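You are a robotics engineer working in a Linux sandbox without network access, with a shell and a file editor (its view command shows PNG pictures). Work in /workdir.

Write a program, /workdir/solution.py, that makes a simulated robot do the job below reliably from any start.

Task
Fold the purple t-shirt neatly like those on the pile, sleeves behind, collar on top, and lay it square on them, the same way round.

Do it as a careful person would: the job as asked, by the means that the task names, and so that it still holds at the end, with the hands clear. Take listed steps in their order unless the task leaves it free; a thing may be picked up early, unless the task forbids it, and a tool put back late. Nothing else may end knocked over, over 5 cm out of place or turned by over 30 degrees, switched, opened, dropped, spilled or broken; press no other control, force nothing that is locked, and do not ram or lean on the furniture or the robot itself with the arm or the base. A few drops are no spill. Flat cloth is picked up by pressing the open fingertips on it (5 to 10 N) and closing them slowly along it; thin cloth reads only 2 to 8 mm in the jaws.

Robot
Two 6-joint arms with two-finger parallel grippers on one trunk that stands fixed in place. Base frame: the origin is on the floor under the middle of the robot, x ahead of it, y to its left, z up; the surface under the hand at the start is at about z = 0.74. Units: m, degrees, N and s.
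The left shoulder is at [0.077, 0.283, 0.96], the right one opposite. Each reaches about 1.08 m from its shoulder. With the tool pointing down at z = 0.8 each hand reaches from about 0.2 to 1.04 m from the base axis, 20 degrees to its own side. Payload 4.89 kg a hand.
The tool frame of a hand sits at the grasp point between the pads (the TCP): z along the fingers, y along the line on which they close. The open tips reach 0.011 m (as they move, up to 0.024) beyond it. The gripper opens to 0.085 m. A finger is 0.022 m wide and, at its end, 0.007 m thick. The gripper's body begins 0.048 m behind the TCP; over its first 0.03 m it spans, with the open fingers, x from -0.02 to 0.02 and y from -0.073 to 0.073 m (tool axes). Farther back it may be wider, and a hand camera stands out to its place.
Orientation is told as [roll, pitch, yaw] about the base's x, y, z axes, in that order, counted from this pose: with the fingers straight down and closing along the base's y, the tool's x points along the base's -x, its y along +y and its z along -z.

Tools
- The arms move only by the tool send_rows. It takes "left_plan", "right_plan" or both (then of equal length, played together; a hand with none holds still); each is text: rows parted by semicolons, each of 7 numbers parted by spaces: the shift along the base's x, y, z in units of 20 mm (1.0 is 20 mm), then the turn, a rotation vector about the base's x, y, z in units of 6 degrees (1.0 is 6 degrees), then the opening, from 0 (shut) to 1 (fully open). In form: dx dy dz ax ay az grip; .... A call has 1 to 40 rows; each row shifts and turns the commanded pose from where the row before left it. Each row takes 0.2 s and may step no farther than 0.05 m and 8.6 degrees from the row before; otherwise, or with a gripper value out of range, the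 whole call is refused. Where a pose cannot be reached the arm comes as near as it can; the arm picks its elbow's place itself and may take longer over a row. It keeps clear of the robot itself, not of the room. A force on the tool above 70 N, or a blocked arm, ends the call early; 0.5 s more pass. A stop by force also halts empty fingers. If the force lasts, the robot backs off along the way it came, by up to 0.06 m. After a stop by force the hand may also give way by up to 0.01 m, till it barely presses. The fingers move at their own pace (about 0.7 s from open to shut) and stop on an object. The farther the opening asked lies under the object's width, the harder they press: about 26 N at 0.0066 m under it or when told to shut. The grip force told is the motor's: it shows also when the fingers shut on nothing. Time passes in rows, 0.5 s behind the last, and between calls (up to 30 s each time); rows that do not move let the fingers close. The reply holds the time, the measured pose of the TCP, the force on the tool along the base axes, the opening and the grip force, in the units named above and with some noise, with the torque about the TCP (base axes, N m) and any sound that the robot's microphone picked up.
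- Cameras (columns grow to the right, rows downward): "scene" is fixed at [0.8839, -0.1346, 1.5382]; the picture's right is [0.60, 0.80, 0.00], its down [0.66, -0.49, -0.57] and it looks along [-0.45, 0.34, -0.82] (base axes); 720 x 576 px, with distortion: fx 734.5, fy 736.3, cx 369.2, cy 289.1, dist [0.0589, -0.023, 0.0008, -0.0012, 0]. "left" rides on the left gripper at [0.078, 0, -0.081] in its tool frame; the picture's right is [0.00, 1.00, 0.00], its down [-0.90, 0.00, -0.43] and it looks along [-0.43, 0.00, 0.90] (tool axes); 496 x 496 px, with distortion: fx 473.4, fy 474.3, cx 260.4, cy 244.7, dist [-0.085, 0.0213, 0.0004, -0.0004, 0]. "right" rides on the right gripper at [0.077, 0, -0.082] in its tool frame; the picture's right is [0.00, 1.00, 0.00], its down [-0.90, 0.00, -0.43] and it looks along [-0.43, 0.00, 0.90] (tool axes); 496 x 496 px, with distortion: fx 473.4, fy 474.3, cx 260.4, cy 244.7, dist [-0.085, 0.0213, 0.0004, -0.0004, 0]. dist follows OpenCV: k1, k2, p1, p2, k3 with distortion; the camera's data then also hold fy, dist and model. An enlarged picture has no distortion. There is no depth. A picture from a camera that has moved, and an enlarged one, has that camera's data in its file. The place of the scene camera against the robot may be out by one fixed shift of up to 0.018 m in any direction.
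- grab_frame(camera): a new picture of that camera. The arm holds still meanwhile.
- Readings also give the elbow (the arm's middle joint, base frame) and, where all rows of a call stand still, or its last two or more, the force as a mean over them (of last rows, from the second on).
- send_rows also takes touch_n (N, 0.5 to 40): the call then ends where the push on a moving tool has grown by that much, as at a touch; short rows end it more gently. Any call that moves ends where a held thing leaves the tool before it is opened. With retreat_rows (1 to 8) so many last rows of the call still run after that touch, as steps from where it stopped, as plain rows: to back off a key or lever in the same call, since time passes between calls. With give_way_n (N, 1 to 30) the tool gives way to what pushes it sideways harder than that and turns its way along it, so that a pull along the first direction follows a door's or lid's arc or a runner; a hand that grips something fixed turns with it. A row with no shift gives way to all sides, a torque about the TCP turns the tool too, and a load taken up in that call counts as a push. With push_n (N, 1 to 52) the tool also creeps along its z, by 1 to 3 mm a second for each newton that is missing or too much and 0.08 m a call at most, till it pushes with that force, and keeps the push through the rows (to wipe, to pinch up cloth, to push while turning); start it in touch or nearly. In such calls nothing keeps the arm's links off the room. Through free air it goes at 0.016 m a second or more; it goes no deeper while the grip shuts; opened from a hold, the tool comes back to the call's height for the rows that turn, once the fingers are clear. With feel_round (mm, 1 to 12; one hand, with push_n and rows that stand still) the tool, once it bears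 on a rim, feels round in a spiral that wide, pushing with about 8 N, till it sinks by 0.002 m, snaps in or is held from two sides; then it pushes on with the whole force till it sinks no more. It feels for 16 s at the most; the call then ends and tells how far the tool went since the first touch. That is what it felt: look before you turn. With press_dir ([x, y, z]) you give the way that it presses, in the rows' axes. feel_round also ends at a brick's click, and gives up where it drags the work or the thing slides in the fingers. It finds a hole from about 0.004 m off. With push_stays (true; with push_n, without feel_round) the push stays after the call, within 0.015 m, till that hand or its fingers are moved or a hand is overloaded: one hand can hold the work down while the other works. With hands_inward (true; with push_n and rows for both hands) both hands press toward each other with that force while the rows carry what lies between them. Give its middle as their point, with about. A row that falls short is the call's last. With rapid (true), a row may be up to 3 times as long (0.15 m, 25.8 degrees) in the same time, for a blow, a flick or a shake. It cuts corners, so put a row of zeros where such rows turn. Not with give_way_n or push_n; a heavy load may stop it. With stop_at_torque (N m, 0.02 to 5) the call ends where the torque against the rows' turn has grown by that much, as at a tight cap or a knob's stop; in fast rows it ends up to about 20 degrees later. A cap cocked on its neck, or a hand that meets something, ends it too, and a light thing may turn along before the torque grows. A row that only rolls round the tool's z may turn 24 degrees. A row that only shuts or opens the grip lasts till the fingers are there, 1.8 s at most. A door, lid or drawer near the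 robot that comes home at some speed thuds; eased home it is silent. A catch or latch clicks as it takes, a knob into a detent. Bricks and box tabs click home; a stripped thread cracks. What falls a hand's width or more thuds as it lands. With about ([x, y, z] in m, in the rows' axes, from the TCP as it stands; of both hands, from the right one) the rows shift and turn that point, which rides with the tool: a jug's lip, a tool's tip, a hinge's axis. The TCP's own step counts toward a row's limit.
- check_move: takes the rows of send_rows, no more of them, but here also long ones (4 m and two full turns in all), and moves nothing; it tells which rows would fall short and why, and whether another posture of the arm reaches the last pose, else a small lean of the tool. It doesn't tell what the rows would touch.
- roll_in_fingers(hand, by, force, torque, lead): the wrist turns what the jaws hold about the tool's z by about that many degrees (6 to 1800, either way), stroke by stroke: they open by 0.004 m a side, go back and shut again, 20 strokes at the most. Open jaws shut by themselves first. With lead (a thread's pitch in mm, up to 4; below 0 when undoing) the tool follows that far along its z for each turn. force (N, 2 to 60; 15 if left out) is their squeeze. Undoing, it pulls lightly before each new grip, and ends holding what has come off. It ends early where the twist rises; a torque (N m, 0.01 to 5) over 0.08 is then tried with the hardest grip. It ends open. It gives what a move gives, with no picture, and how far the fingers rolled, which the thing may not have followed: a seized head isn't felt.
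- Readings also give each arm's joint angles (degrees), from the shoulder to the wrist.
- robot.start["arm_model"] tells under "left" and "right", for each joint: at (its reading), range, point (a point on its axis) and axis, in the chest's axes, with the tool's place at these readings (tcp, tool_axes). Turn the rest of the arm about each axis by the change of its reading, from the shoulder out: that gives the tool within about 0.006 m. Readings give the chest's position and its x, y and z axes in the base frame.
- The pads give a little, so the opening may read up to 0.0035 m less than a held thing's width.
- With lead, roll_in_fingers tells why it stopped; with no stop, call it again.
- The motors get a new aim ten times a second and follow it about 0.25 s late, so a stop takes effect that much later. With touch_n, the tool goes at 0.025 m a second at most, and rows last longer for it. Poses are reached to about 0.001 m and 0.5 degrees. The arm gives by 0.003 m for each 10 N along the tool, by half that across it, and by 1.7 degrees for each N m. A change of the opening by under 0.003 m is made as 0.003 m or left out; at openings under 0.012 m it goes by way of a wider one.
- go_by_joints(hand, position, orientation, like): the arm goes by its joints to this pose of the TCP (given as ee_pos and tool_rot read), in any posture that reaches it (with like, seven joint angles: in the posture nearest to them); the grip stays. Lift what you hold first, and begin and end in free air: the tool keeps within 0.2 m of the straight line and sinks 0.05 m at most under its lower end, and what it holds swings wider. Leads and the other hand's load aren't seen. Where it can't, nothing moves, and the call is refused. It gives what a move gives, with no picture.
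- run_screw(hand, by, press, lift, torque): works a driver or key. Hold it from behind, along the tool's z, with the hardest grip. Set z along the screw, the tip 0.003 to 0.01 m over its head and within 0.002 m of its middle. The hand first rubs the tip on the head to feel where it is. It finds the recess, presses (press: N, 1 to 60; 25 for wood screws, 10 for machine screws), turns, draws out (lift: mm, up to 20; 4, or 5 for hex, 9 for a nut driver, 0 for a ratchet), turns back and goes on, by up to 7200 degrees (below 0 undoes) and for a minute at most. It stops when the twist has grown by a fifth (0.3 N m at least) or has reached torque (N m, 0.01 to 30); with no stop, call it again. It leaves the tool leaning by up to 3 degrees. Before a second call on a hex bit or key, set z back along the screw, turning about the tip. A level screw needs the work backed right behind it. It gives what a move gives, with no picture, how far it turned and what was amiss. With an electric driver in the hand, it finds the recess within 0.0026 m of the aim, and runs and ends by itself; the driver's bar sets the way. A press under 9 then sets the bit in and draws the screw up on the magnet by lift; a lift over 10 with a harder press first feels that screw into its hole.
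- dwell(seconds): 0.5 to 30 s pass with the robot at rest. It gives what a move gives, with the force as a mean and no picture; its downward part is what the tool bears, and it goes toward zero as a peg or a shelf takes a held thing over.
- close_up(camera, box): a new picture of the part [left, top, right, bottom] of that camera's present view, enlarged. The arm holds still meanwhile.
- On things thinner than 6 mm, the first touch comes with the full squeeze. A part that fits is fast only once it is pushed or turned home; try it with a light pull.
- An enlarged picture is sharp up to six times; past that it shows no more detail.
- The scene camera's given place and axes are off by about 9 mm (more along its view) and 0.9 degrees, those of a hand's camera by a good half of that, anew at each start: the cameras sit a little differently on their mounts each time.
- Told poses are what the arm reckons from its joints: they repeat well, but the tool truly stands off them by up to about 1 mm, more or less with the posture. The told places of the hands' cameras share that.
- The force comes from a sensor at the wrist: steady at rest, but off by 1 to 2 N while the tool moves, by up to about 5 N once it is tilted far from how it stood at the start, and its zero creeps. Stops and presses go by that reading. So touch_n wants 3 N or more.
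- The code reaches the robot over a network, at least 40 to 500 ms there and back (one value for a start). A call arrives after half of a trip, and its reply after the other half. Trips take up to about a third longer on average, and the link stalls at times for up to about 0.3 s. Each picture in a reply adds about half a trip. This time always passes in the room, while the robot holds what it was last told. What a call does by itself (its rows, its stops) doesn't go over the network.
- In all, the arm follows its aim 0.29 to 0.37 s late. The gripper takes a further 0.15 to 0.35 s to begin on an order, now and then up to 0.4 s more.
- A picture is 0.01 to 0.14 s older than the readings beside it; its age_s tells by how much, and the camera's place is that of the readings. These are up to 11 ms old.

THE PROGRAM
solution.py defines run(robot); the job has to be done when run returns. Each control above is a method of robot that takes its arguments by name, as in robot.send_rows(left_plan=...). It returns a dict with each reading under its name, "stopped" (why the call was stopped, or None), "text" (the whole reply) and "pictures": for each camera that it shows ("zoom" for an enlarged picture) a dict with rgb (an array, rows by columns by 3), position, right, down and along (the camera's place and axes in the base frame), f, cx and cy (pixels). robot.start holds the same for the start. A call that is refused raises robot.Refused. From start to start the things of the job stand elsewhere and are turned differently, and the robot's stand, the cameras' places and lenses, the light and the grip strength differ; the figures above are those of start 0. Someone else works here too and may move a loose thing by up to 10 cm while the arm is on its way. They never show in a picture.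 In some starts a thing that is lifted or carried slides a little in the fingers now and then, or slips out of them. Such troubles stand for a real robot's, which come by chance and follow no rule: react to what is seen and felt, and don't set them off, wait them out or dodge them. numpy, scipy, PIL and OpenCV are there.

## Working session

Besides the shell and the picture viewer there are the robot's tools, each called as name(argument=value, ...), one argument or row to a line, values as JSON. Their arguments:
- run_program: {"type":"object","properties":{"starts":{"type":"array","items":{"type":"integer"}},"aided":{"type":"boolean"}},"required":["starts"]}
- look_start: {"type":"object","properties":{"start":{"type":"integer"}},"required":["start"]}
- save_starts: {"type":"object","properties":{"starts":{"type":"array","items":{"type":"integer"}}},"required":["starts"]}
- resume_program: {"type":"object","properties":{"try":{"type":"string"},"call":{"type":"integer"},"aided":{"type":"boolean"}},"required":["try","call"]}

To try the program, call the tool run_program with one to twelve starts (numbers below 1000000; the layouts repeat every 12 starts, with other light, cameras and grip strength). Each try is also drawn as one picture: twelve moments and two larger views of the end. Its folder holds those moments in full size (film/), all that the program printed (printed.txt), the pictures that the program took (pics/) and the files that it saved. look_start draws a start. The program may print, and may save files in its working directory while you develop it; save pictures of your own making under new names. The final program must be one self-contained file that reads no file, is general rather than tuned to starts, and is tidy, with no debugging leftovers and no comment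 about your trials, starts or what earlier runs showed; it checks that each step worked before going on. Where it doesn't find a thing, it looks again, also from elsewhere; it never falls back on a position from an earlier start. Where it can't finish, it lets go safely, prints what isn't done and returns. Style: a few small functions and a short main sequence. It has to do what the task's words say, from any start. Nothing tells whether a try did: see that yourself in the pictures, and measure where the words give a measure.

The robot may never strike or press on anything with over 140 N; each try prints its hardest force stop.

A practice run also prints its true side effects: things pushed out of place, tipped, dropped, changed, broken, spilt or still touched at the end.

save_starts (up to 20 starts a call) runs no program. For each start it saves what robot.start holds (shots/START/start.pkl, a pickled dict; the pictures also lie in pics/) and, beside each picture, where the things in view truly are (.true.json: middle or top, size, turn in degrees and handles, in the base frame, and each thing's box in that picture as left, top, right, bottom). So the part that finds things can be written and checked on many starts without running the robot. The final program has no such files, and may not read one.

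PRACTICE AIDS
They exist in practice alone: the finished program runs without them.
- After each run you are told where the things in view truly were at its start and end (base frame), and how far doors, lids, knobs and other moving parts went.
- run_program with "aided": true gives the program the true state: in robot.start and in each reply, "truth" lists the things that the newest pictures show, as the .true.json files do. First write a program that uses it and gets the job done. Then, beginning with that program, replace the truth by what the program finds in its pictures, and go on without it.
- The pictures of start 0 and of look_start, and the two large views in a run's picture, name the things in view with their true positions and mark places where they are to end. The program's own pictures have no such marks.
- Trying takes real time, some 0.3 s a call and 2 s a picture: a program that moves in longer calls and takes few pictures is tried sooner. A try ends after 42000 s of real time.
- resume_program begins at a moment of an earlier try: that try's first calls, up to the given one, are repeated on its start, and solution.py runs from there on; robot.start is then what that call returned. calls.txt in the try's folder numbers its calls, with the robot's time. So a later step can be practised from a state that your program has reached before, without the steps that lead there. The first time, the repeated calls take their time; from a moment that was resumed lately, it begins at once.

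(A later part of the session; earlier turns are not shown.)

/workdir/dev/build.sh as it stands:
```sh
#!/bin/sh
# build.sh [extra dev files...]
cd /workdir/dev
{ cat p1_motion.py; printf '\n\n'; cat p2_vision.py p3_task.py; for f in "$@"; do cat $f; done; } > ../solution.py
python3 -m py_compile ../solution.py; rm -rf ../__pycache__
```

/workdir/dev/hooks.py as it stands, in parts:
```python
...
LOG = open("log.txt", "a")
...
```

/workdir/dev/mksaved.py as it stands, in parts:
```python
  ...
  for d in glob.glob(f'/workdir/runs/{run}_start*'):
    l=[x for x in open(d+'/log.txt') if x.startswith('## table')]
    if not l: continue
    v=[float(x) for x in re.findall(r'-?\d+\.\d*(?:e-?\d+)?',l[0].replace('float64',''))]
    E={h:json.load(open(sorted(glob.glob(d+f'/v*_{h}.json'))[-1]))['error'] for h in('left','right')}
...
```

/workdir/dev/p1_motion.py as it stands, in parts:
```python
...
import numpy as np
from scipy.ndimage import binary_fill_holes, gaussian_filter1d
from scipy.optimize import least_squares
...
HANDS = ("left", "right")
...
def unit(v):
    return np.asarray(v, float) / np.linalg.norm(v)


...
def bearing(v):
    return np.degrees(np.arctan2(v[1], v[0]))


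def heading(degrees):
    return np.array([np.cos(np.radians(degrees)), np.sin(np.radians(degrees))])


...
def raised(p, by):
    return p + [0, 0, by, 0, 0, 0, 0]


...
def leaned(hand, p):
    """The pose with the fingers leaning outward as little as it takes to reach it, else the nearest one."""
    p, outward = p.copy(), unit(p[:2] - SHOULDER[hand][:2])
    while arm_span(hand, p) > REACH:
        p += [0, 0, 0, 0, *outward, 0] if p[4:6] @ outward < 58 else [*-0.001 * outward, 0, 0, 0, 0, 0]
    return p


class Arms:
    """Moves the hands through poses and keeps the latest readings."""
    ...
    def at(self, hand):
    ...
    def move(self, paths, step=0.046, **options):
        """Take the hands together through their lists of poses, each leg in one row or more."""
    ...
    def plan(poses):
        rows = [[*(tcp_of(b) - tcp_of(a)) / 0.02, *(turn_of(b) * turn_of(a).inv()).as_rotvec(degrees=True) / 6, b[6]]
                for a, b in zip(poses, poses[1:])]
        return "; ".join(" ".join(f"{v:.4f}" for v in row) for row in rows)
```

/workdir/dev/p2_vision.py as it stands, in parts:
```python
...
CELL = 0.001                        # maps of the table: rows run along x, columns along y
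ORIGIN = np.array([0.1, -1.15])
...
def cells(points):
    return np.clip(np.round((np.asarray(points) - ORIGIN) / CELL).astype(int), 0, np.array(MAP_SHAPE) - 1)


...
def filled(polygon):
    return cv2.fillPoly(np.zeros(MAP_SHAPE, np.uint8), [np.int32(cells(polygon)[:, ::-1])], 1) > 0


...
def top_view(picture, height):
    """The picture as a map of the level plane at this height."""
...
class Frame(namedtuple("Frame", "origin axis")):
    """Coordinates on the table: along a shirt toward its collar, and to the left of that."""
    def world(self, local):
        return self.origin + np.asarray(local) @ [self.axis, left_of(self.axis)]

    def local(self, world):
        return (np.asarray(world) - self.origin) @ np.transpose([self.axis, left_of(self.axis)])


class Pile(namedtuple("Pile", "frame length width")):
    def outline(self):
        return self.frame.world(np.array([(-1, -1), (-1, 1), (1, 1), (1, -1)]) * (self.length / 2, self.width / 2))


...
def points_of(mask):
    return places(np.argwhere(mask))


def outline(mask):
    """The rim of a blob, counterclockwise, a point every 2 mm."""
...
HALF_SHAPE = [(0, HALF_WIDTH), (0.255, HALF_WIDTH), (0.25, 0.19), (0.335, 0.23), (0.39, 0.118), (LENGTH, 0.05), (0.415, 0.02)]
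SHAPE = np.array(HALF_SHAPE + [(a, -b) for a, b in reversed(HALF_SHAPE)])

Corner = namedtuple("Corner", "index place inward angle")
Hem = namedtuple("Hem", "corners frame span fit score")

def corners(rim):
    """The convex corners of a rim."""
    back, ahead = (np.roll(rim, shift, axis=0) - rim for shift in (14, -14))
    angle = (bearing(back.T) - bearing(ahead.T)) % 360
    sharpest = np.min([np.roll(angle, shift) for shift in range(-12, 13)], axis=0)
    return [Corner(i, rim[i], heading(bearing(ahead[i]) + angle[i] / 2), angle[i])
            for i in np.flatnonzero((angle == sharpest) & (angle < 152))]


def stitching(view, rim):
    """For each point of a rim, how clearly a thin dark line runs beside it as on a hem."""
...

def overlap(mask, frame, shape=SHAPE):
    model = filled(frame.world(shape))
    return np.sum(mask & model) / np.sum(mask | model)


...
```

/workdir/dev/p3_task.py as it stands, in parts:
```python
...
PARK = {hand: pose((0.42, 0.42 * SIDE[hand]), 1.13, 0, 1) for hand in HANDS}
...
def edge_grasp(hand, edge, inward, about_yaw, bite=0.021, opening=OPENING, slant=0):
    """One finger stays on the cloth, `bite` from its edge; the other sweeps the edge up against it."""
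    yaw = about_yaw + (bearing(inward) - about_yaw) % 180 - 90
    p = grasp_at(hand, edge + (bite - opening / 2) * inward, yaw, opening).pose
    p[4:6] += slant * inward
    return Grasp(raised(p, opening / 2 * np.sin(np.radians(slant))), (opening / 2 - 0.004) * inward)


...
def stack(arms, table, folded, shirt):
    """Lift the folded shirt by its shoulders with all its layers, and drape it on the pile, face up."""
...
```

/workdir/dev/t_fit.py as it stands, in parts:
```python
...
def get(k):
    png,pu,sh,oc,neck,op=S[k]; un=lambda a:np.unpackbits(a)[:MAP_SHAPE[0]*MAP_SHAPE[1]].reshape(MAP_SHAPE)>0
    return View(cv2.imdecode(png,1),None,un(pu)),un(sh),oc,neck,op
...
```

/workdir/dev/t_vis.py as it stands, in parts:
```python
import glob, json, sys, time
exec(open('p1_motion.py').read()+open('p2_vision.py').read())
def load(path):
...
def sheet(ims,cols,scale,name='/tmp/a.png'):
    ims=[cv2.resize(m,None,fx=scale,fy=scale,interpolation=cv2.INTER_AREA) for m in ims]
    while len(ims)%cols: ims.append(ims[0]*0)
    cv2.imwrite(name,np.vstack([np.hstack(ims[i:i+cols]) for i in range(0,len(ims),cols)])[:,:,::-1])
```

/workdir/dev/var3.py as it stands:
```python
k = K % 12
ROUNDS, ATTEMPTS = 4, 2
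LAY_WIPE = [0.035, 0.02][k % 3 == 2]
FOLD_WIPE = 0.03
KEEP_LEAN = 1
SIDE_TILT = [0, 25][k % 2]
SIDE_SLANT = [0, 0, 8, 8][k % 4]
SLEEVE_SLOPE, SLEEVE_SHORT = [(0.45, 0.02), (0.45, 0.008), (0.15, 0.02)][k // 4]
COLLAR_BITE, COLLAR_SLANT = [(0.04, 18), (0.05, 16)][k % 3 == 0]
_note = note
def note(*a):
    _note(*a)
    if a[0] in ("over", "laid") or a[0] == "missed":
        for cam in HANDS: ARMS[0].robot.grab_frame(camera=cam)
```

```bash
cd /workdir/dev; cat x3.py | head -60; head -c 1500 ../runs/014_start177/log.txt; cat xlib.py; cat fake2.py; cat t_done.py
```

```text
def _run(robot):
    arms, table = restore(robot)
    raw = robot.robot
    arms.move({h: [PARK[h]] for h in HANDS})
    def pair(c, ang, w, z): return {h: leaned(h, pose(np.array(c) + SIDE[h] * w / 2 * heading(90 + ang), z, ang, 0)) for h in HANDS}
    first = True
    for c in ((0.5, 0.0), (0.62, -0.1), (0.62, 0.05), (0.72, 0.03), (0.6, 0.25), (0.6, 0.42)):
        for w, z in ((0.24, 0.79), (0.24, 0.95), (0.3, 0.79), (0.37, 1.19)):
            for sgn in (-1, 1):
                angs = [0, 20, 40] + list(range(60, 141, 5))
                P = [pair(c, sgn * a, w, z) for a in angs]
                r = raw.check_move(**{h + "_plan": arms.plan([arms.at(h)] + [p[h] for p in P]) for h in HANDS})
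                if first: print(r.keys(), file=LOG); first = False
                print(c, w, z, sgn, r["text"][:400].replace("\n", " "), file=LOG, flush=True)
[1 dwel1 t=177.3 real=2] 
[2 send6 t=179.7 real=5] l: [0.42, 0.42, 1.154] [0, 0, 0] F=[0.2, -0.2, -0.5] w=0.0851 r: [0.42, -0.419, 1.155] [0, 0, 0] F=[0.3, 0.4, 0.3] w=0.0851 
dict_keys(['stopped', 'text', 'left hand would fall short', 'right hand would fall short', 'pictures'])
(0.5, 0.0) 0.24 0.79 -1 left hand would fall short: row 19 (row 19: the arm would meet the other arm; short by 0.006 m and 3.0 degrees; another posture of the arm reaches the last pose) right hand would fall short: row 18, 19, 20 (row 18: the arm would meet the other arm; short by 0.005 m and 3.0 degrees; no clear posture reaches the last pose from here; it does with the tool turned by [12.0, 10.0, 0.0] degrees about the
(0.5, 0.0) 0.24 0.79 1 left hand would fall short: row 20 (row 20: joint 6 at its end (1 is at the shoulder); short by 0.012 m and 6.0 degrees; no clear posture reaches the last pose from here; it does with the tool turned by [11.0, -10.0, 0.0] degrees about the base axes)
(0.5, 0.0) 0.24 0.95 -1 right hand would fall short: row 19, 20 (row 19: joint 6 at its end (1 is at the shoulder); short by 0.004 m and 2.0 degrees; another posture of the arm reaches the last pose)
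(0.5, 0.0) 0.24 0.95 1 left hand would fall short: row 20 (row 20: joint 6 at its end (1 is at the shoulder); short by 0.012 m and 6.0 degrees; another posture of the arm reaches the last pose)
(0.5, 0.0) 0.3 0.79 -1 left hand would fall short: row 19, 20 (row 19: the arm would meet the other arm; short by 0.012 m and 5
# ---- resume helpers
import glob, re
from numpy import array
TRY = int(os.path.basename(os.getcwd())[:3]) if "start" in os.getcwd() and os.path.basename(os.getcwd())[:3].isdigit() else 0
def restore(robot):
    robot.start = dict(robot.start, **robot.dwell(seconds=0.5))
    arms = Arms(robot); cams = Cameras(arms)
    S = SAVED[K]
    cams.error = {h: np.array(S["error"][h]) for h in HANDS}
    table = Table.__new__(Table); table.cameras = cams
    table.pile = Pile(Frame(array(S["pile"][0]), array(S["pile"][1])), *S["pile"][2:])
    table.pile_top, table.near, table.left = S["table"]
    table.shirt_place = table.site() + (0.25, 0)
    return arms, table
"""python3 fake2.py LAYOUT : runs solution.py against a flat-textured fake world"""
import sys, os, pickle, glob, json, numpy as np, cv2
os.chdir('/workdir/dev')
exec(open('t_vis.py').read())
from fake import Fake
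L=int(sys.argv[1]); s_=144 if L==0 else L
d=f'/workdir/runs/005_start{s_}/'; E=pickle.load(open(d+'E.pkl','rb'))
g=lambda n,h: corrected(load(glob.glob(d+f'v*{n}.png')[0][:-4]),E[h])
vp=top_view(g('pile0','right'),0.772); pile,_=read_folded(vp,flowers(vp,solid(vp.purple))[0]); pm=solid(vp.purple)&grown(filled(pile.outline()),0.01)
vh=top_view(g('calleft0','left'),0.755); hm=blobs(solid(vh.purple&~grown(pm,0.012)),0.01)[0]
m=mosaic([g('survL','left'),g('survR','right')],TABLE); hc=points_of(hm).mean(0)
near=hc[0]-table_edge(m,hc,(-1,0)); left=hc[1]+table_edge(m,hc,(0,1))
if L==8: near=0.23
bg=np.full((*MAP_SHAPE,3),50,np.uint8); bg[filled([(near,left),(near+0.7,left),(near+0.7,left-1.22),(near,left-1.22)])]=(190,185,165)
def shot(f):
    v=top_view(load(f),0.745); return v.rgb,blobs(solid(v.purple),0.01)[0]
F1=shot('/workdir/runs/004_start12/v010_flat1'); F2=shot('/workdir/runs/004_start12/v019_flat2')
def place(F,rot,src,dst):
    M=cv2.getRotationMatrix2D(tuple(float(v) for v in cells(src)[::-1]),0,1); c,s_=np.cos(np.radians(rot)),np.sin(np.radians(rot))
    R=np.array([[c,s_],[-s_,c]]); a=cells(src)[::-1]; b=cells(dst)[::-1]; M=np.column_stack([R,b-R@a])
    return cv2.warpAffine(F[0],M,MAP_SHAPE[::-1]),cv2.warpAffine(np.uint8(F[1]),M,MAP_SHAPE[::-1])>0
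def state(n):
    if n==0: return vh.rgb,hm
    site=ns['TABLES'][0].site()
    if n==1: return place(G1,58,S177,site-(0.435,0.19))
    if n<6: return place(G[n-2],180,(0.403,0.21),site)
    return G1[0],G1[1]&False
def shot2(f):
    v=top_view(load(glob.glob('/workdir/runs/008_start177/v*_'+f+'_left.png')[0][:-4]),0.745); return v.rgb,max(blobs(solid(v.purple),0.01),key=lambda b:points_of(b)[:,1].mean())
S177=(0.395,0.221); G1=shot2('spread0'); G=[shot2(f) for f in('spread1','side-1','side1','hem')]
STATES=[0]*7
class F(Fake):
    stage=0; held=False
    def send_rows(s,**kw):
        r=Fake.send_rows(s,**kw)
        for h in HANDS[1:]:
            if h+'_plan' in kw:
                gr=float(kw[h+'_plan'].split()[-1])
                if gr==0: s.held=True
                elif s.held: s.held=False; s.stage=min(s.stage+(not ns['STAGE'][0].startswith('slee')),len(STATES)-1)
        return r
    def grab_frame(s,camera):
        pic=dict(s.start['pictures'][camera])
        if camera=='scene': return dict(s.st,pictures={camera:pic})
        R=Rotation.from_euler('xyz',s.st[camera+'_tool_rot'],degrees=True)
        pic.update(position=np.array(s.st[camera+'_ee_pos'])+R.apply((-0.078,0,0.081)),right=R.apply((0,1.,0)),down=R.apply((0.9025,0,0.4307)),along=R.apply((0.4307,0,-0.9025)))
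        uv=np.float32(np.stack(np.meshgrid(np.arange(496),np.arange(496)),-1)).reshape(-1,1,2)
        ray=np.column_stack([cv2.undistortPoints(uv,*lens(pic))[:,0],np.ones(496*496)])@axes(pic)
        def samp(im,z,shift=(0,0)):
            P=pic['position'][:2]+ray[:,:2]*((z-pic['position'][2])/ray[:,2:])-shift; c=np.float32((P-ORIGIN)/CELL).reshape(496,496,2)
            return cv2.remap(im,c[...,1],c[...,0],cv2.INTER_LINEAR)
        rgb=samp(bg,TABLE); im,mask=state(s.stage)
        shift=(0,0)
        for im,mask,z,sh in ((im,mask,0.75,shift),(vp.rgb,pm,0.774,(0,0))):
            k=samp(np.uint8(mask)*255,z,sh)>128; rgb[k]=samp(im,z,sh)[k]
        return dict(s.st,pictures={camera:dict(pic,rgb=rgb)})
robot=F(L)
wd=f'/tmp/fake_start{L}'; os.system(f'rm -rf {wd}; mkdir {wd}'); os.chdir(wd)
ns={}; exec(open('/workdir/solution.py').read(),ns); ns['run'](robot)
os.system("grep -v '^\\[' log.txt | cut -c1-250; grep t= log.txt | tail -1 | cut -c1-40")
exec(open('/workdir/dev/t_vis.py').read()); exec(open('saved.py').read())
ims=[]
for d in sys.argv[1:]:
    d=glob.glob(f'/workdir/runs/{d}*')[0]; S=SAVED[int(d.split('start')[-1])]
    pile=Pile(Frame(np.array(S['pile'][0]),np.array(S['pile'][1])),*S['pile'][2:])
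    v=top_view(load(sorted(glob.glob(d+'/v*_done_right.png'))[0][:-4]),0.80)
    im=v.rgb.copy()
    for L,W,c in((pile.length,pile.width,(0,255,0)),(0.229,0.189,(255,0,0))):
        cv2.polylines(im,[np.int32(cells(Pile(pile.frame,L,W).outline())[:,::-1])],True,c,1)
    ims.append(crop(im,filled(pile.outline()),340)[::-1,::-1])
sheet(ims,len(ims),2)
```

```bash
cd /workdir/dev; cat > x4.py <<'E'
def _run(robot):
    arms = Arms(robot); raw = robot.robot
    arms.move({h: [PARK[h]] for h in HANDS})
    inward = np.array([0, -1.0])
    for site in ((0.78, 0.04), (0.82, 0.04), (0.82, 0.125), (0.825, 0.214), (0.877, 0.112), (0.924, 0.168), (0.924, 0.22)):
        for zl, zr in ((0, 0), (0.06, 0.06), (0.16, 0.16)):
            out = []
            for sl, sr in ((0, 0), (10, 0), (20, 0), (30, 0), (10, 8), (20, 8)):
                ys = [0.0] + list(np.arange(0.1, 0.335, 0.01))
                L = leaned("left", raised(edge_grasp("left", np.array(site) + (-0.018, 0.155), inward, 0, slant=sl).pose, zl))
                R = []
                for y in ys:
                    try: R.append(leaned("right", raised(edge_grasp("right", np.array(site) + (-0.29, y), inward, 0, slant=sr).pose, zr)))
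                    except Mishap: break
                r = raw.check_move(left_plan=arms.plan([arms.at("left")] + [L] * len(R)), right_plan=arms.plan([arms.at("right")] + R))
                m = re.findall(r"\(row (\d+): ([^;]*)", r["text"])
                out.append((sl, sr, [(round(float(ys[int(a) - 1]), 2), b[:24]) if "other arm" not in b else round(float(ys[int(a) - 1]), 2) for a, b in m][-1:] or f">{ys[len(R)-1]:.2f}"))
            print(site, zl, *[f"{a}/{b}:{c}" for a, b, c in out], file=LOG, flush=True)
E
./build.sh hooks.py var3.py x4.py
```

```text
(no output)
```

run_program(
  starts=[180],
  aided=true,
)

```text
start 180: the program ran to its end; ended at 71 s after 127 calls; force stops 0; side effects: none; picture: runs/016_start180/film.png
truly, at the start (base frame, m): purple t-shirt middle [0.683, 0.095, 0.766], its own corners (two of the hem, then the upper outer ends) [[0.702, 0.094, 0.741], [0.652, 0.138, 0.741], [0.62, 0.166, 0.745], [0.768, 0.045, 0.741]], the middle of its top edge [0.647, 0.204, 0.741], 24% lying open; folded purple t-shirt middle [0.53, -0.288, 0.771], turned -84.0 degrees; folded purple t-shirt middle [0.542, -0.279, 0.75], turned -86.0 degrees
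truly, at the end (base frame, m): purple t-shirt middle [0.683, 0.095, 0.766], its own corners (two of the hem, then the upper outer ends) [[0.702, 0.094, 0.741], [0.652, 0.138, 0.741], [0.62, 0.166, 0.745], [0.768, 0.045, 0.741]], the middle of its top edge [0.647, 0.204, 0.741], 24% lying open; folded purple t-shirt middle [0.53, -0.288, 0.771], turned -84.0 degrees; folded purple t-shirt middle [0.542, -0.279, 0.75], turned -86.0 degrees
```

```bash
cd /workdir; cat runs/016_start180/log.txt | cut -c1-260
```

```text
[1 send7 t=2.3 real=3] l: [0.42, 0.419, 1.154] [0, 0, 0] F=[-0.8, -0.3, 0.0] w=0.0851 r: [0.42, -0.42, 1.154] [0, 0, 0] F=[-0.1, 0.4, 0.3] w=0.0851 
(0.78, 0.04) 0 0/0:>0.33 10/0:>0.33 20/0:>0.33 30/0:>0.33 10/8:>0.33 20/8:>0.33
(0.78, 0.04) 0.06 0/0:[0.29] 10/0:[0.32] 20/0:>0.33 30/0:>0.33 10/8:[0.28] 20/8:[0.3]
(0.78, 0.04) 0.16 0/0:[0.25] 10/0:[0.28] 20/0:[0.31] 30/0:>0.33 10/8:[0.24] 20/8:[0.26]
(0.82, 0.04) 0 0/0:[0.31] 10/0:>0.33 20/0:>0.33 30/0:>0.33 10/8:>0.33 20/8:>0.33
(0.82, 0.04) 0.06 0/0:[0.27] 10/0:[0.3] 20/0:[0.33] 30/0:>0.33 10/8:[0.26] 20/8:[0.29]
(0.82, 0.04) 0.16 0/0:[0.25] 10/0:[0.28] 20/0:[0.33] 30/0:>0.33 10/8:[0.23] 20/8:[0.27]
(0.82, 0.125) 0 0/0:>0.33 10/0:>0.33 20/0:>0.33 30/0:>0.33 10/8:>0.33 20/8:>0.33
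(0.82, 0.125) 0.06 0/0:>0.33 10/0:>0.33 20/0:>0.33 30/0:>0.33 10/8:>0.33 20/8:>0.33
(0.82, 0.125) 0.16 0/0:[0.22] 10/0:>0.33 20/0:>0.33 30/0:>0.33 10/8:>0.33 20/8:>0.33
(0.825, 0.214) 0 0/0:>0.30 10/0:>0.30 20/0:>0.30 30/0:>0.30 10/8:>0.30 20/8:>0.30
(0.825, 0.214) 0.06 0/0:>0.30 10/0:>0.30 20/0:>0.30 30/0:>0.30 10/8:>0.30 20/8:>0.30
(0.825, 0.214) 0.16 0/0:>0.30 10/0:>0.30 20/0:>0.30 30/0:>0.30 10/8:>0.30 20/8:>0.30
(0.877, 0.112) 0 0/0:>0.33 10/0:>0.33 20/0:>0.33 30/0:>0.33 10/8:>0.33 20/8:>0.33
(0.877, 0.112) 0.06 0/0:[0.24] 10/0:>0.33 20/0:>0.33 30/0:>0.33 10/8:>0.33 20/8:>0.33
(0.877, 0.112) 0.16 0/0:[0.24] 10/0:[0.27] 20/0:[0.28] 30/0:[0.27] 10/8:[0.24] 20/8:[0.25]
(0.924, 0.168) 0 0/0:>0.29 10/0:>0.29 20/0:>0.29 30/0:>0.29 10/8:>0.29 20/8:>0.29
(0.924, 0.168) 0.06 0/0:>0.29 10/0:>0.29 20/0:>0.29 30/0:>0.29 10/8:>0.29 20/8:>0.29
(0.924, 0.168) 0.16 0/0:[0.16] 10/0:[0.17] 20/0:[0.17] 30/0:[0.17] 10/8:[0.15] 20/8:[0.16]
(0.924, 0.22) 0 0/0:>0.24 10/0:>0.24 20/0:>0.24 30/0:>0.24 10/8:>0.24 20/8:>0.24
(0.924, 0.22) 0.06 0/0:>0.24 10/0:>0.24 20/0:>0.24 30/0:[0.14] 10/8:>0.24 20/8:>0.24
(0.924, 0.22) 0.16 0/0:[0.11] 10/0:[0.12] 20/0:[0.12] 30/0:[0.13] 10/8:[0.1] 20/8:[0.11]
```

```bash
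cd /workdir/dev; cat mksaved.py; python3 mksaved.py 008 015; cat > t_done.py <<'E'
"""t_done.py RUN [starts]: final top views (from the overhead look) in the pile's frame"""
exec(open('/workdir/dev/t_vis.py').read()); import re
ims=[]
dirs=sorted(glob.glob(f'/workdir/runs/{sys.argv[1]}_start*'),key=lambda d:int(d.split('start')[-1]))
if len(sys.argv)>2: dirs=[d for d in dirs if d.split('start')[-1] in sys.argv[2].split(',')]
for d in dirs:
    fs=sorted(glob.glob(d+'/v*_done_right.png'))
    if not fs: continue
    P=[load(f[:-4]) for f in fs[-5:]]
    line=[l for l in open(d+'/log.txt') if l.startswith('## table')][0]
    n=[float(x) for x in re.findall(r'-?\d+\.\d*',line)]
    pile=Pile(Frame(np.array(n[:2]),unit(n[2:4])),n[4],n[5])
    v=top_view(P[0] if len(P)>1 and P[0]['position'][0]<P[1]['position'][0] else P[-1],0.80)
    g=np.stack(np.meshgrid(np.arange(0.16,-0.16,-0.0005),np.arange(0.14,-0.14,-0.0005),indexing='ij'),-1)
    c=np.float32((pile.frame.world(g)-ORIGIN)/CELL); im=cv2.remap(v.rgb,c[...,1],c[...,0],cv2.INTER_CUBIC)
    im=np.uint8(np.clip(np.float32(im)*(125/np.median(im[200:440,160:400].mean(2))),0,255))
    for L,W,col in((0.229,0.189,(255,0,0)),(0.279,0.239,(0,160,0)),(0.179,0.139,(0,160,0))):
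        cv2.rectangle(im,(int(280-W*1000),int(320-L*1000)),(int(280+W*1000),int(320+L*1000)),col,1)
    cv2.putText(im,d.split('start')[-1],(4,30),0,1,(255,0,0),2); ims.append(im)
sheet(ims,min(len(ims),4 if len(ims)<9 else 6),0.75 if len(ims)<9 else 0.56)
E
python3 t_done.py 015
```

```text
"""mksaved.py RUN... -> saved.py"""
import sys,glob,json,re
S={}
for run in sys.argv[1:]:
  for d in glob.glob(f'/workdir/runs/{run}_start*'):
    l=[x for x in open(d+'/log.txt') if x.startswith('## table')]
    if not l: continue
    v=[float(x) for x in re.findall(r'-?\d+\.\d*(?:e-?\d+)?',l[0].replace('float64',''))]
    E={h:json.load(open(sorted(glob.glob(d+f'/v*_{h}.json'))[-1]))['error'] for h in('left','right')}
    S[int(d.split('start')[-1])]=dict(error={h:[round(x,6) for x in e] for h,e in E.items()},pile=[v[0:2],v[2:4],v[4],v[5]],table=v[6:9])
open('/workdir/dev/saved.py','w').write('\nSAVED = '+repr(S)+'\n')
```

View /tmp/a.png

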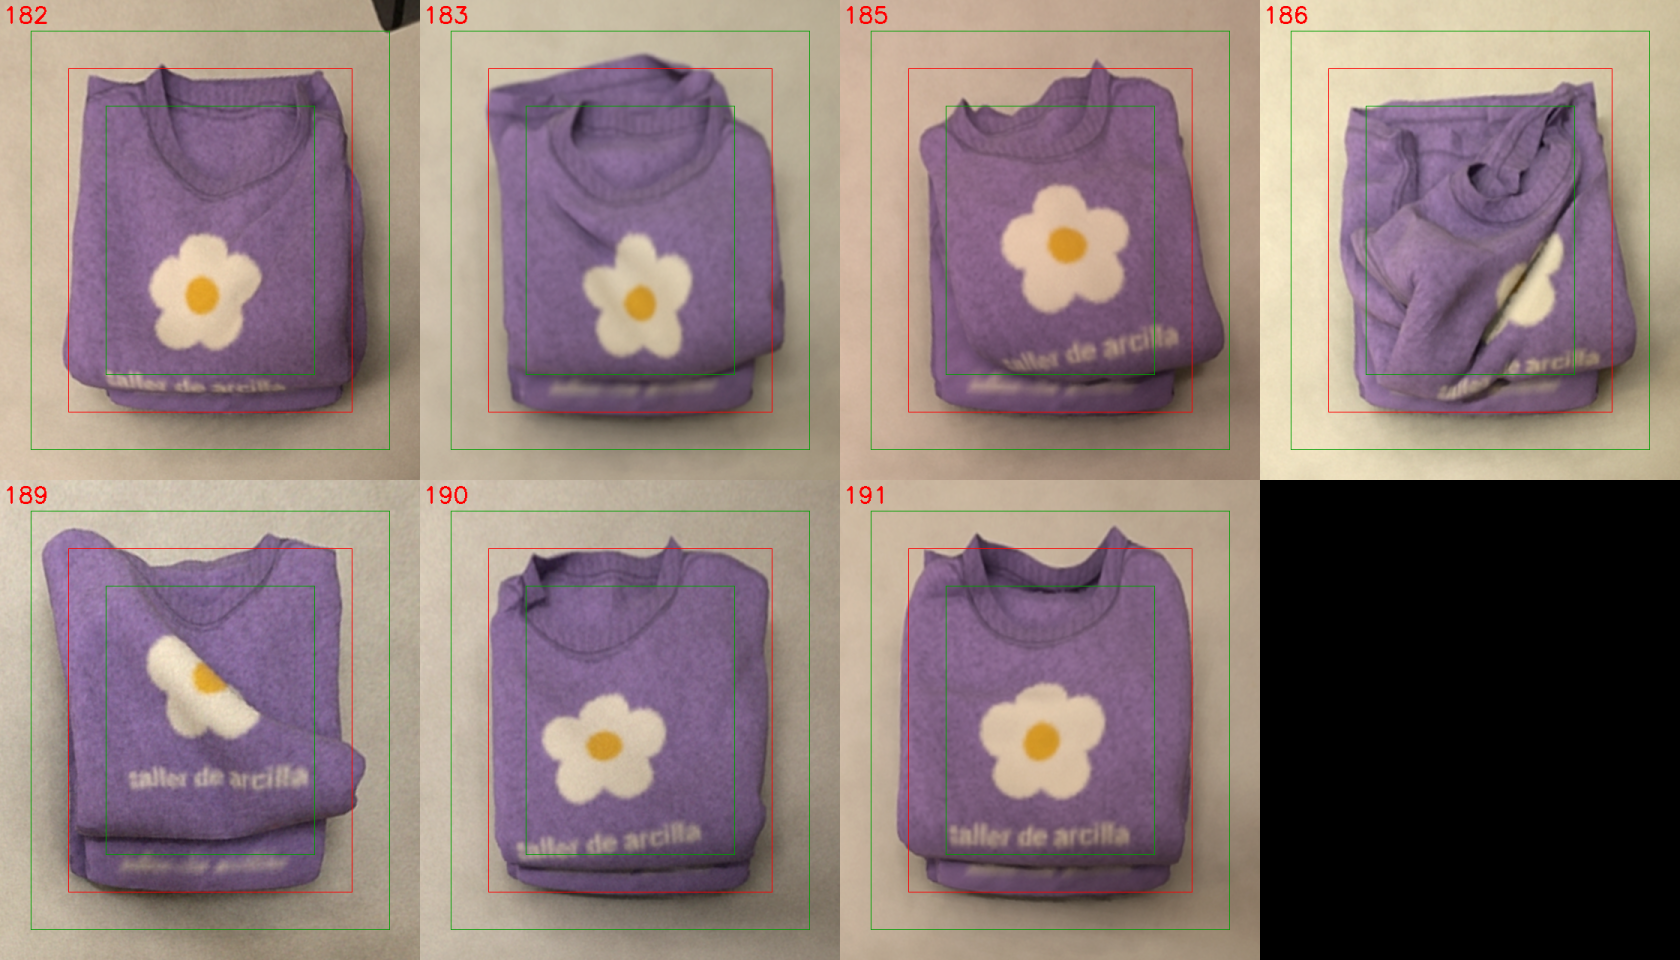

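```bash
cd /workdir/dev; cp p2_vision.py p2_v3.py; cp p3_task.py p3_v3.py; cp p1_motion.py p1_v3.py
python3 - <<'E'
s=open('p2_vision.py').read()
i=s.index('def overlap(mask'); 
s=s[:i]+'''def best_fit(shirt, centre, axis):
    """The frame along this axis in which the flat shape agrees best with the shirt, and their overlap."""
    shifts = itertools.product(np.linspace(-0.03, 0.03, 5), np.linspace(-0.015, 0.015, 3))
    frames = [Frame(Frame(centre, axis).world(shift - SAMPLES.mean(axis=0)), axis) for shift in shifts]
    shared = [shirt[tuple(cells(frame.world(SAMPLES)).T)].sum() for frame in frames]
    return frames[np.argmax(shared)], max(shared) / (np.count_nonzero(shirt) / 37 + len(SAMPLES) - max(shared))


def read_lie(view, shirt):
    """How the shirt lies, judged by its outline and the hem's stitching; None while it is too crumpled."""
    rim, centre = outline(shirt), points_of(shirt).mean(axis=0)
    stitches, found = stitching(view, rim), []
    for angle in range(0, 360, 5):
        frame, fit = best_fit(shirt, centre, heading(angle))
        a, b = (np.argmax(frame.local(rim) @ (-1, 0.8 * side)) for side in (1, -1))
        span = np.linalg.norm(rim[a] - rim[b])
        if fit > 0.6 and 0.17 < span < 0.34:
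            score = fit + 0.35 * np.roll(stitches, -a)[:(b - a) % len(rim)].mean()
            found.append((score, Lie(frame, rim[[a, b]], span, fit)))
    score, lie = max(found, key=lambda item: item[0], default=(0, None))
    return lie if score > 0.87 else None
'''
s=s.replace('''Corner = namedtuple("Corner", "index place inward angle")
Hem = namedtuple("Hem", "corners frame span fit score")''','''SAMPLES = points_of(filled(SHAPE + (0.5, 0)))[::37] - (0.5, 0)

Corner = namedtuple("Corner", "place inward angle")
Lie = namedtuple("Lie", "frame hem span fit")''').replace("reversed(HALF_SHAPE)])\n\nSAMPLES","reversed(HALF_SHAPE)])\nSAMPLES").replace("Corner(i, rim[i],","Corner(rim[i],")
open('p2_vision.py','w').write(s)
E
cat > t_fit2.py <<'E'
exec(open('/workdir/dev/t_fit.py').read().split("MODEL=")[0])
t0=time.time()
for k in S:
    v,sh,oc,neck,op=get(k); L=read_lie(v,sh)
    if L is None:
        if op>0.4: print(k,op,'None')
        continue
    e=min(np.linalg.norm(L.hem-cc,axis=1).max() for cc in (oc[:2,:2],oc[1::-1,:2]))
    if e>0.03 or op>0.8 and k[0][:3]=='015': print(k[0][9:],k[1],op,'err %.3f fit %.2f span %.2f ax %d'%(e,L.fit,L.span,bearing(L.frame.axis)))
print((time.time()-t0)/len(S))
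E
python3 t_fit2.py
```

```text
157 spread0 0.71 err 0.036 fit 0.76 span 0.26 ax 20
157 spread1 0.78 err 0.035 fit 0.84 span 0.28 ax 0
163 spread0 0.72 err 0.053 fit 0.75 span 0.20 ax 14
180 spread0 0.7 err 0.203 fit 0.68 span 0.25 ax 40
180 spread1 0.75 err 0.442 fit 0.70 span 0.31 ax -24
180 spread2 0.85 err 0.030 fit 0.87 span 0.23 ax -55
181 spread0 0.82 err 0.020 fit 0.85 span 0.27 ax 85
181 spread1 0.89 err 0.021 fit 0.90 span 0.26 ax 175
181 mishap 0.7 err 0.048 fit 0.73 span 0.19 ax 165
182 spread0 0.75 err 0.030 fit 0.79 span 0.26 ax 85
182 spread1 0.86 err 0.030 fit 0.89 span 0.30 ax 180
183 spread1 0.88 err 0.014 fit 0.92 span 0.29 ax -175
184 spread0 0.81 err 0.017 fit 0.85 span 0.30 ax 85
184 spread1 0.91 err 0.024 fit 0.94 span 0.31 ax 175
185 spread1 0.89 err 0.025 fit 0.93 span 0.29 ax 180
186 spread1 0.91 err 0.013 fit 0.93 span 0.29 ax 180
('015_start187', 'spread1') 0.72 None
188 spread1 0.91 err 0.017 fit 0.95 span 0.31 ax 180
('015_start188', 'mishap') 0.52 None
189 spread1 0.89 err 0.005 fit 0.91 span 0.31 ax -175
190 spread1 0.89 err 0.018 fit 0.92 span 0.31 ax 180
191 spread1 0.87 err 0.013 fit 0.91 span 0.28 ax 180
0.20357634200424443
```

```bash
cd /workdir/dev; python3 - <<'E'
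s=open('p2_vision.py').read()
old=s[s.index("    for angle in range(0, 360, 5):"):s.index("        a, b = (np.argmax(frame.local(rim)")]
new='''    frames, fits = zip(*(best_fit(shirt, centre, heading(angle)) for angle in range(0, 360, 5)))
    for frame, fit, peak in zip(frames, fits, maximum_filter1d(fits, 9, mode="wrap")):
'''
s=s.replace(old,new).replace("if fit > 0.6 and 0.17","if fit == peak > 0.6 and 0.17")
open('p2_vision.py','w').write(s)
s=open('p1_motion.py').read().replace("import binary_fill_holes, gaussian_filter1d","import gaussian_filter1d, maximum_filter1d")
open('p1_motion.py','w').write(s)
E
python3 t_fit2.py | grep -v "err 0.0[012]"
```

```text
157 spread0 0.71 err 0.036 fit 0.76 span 0.26 ax 20
157 spread1 0.78 err 0.035 fit 0.84 span 0.28 ax 0
180 spread1 0.75 err 0.462 fit 0.72 span 0.23 ax -35
180 spread2 0.85 err 0.030 fit 0.87 span 0.23 ax -55
181 mishap 0.7 err 0.048 fit 0.73 span 0.19 ax 165
182 spread0 0.75 err 0.030 fit 0.79 span 0.26 ax 85
182 spread1 0.86 err 0.030 fit 0.89 span 0.30 ax 180
('015_start187', 'spread1') 0.72 None
('015_start188', 'mishap') 0.52 None
0.1990472918651143
```

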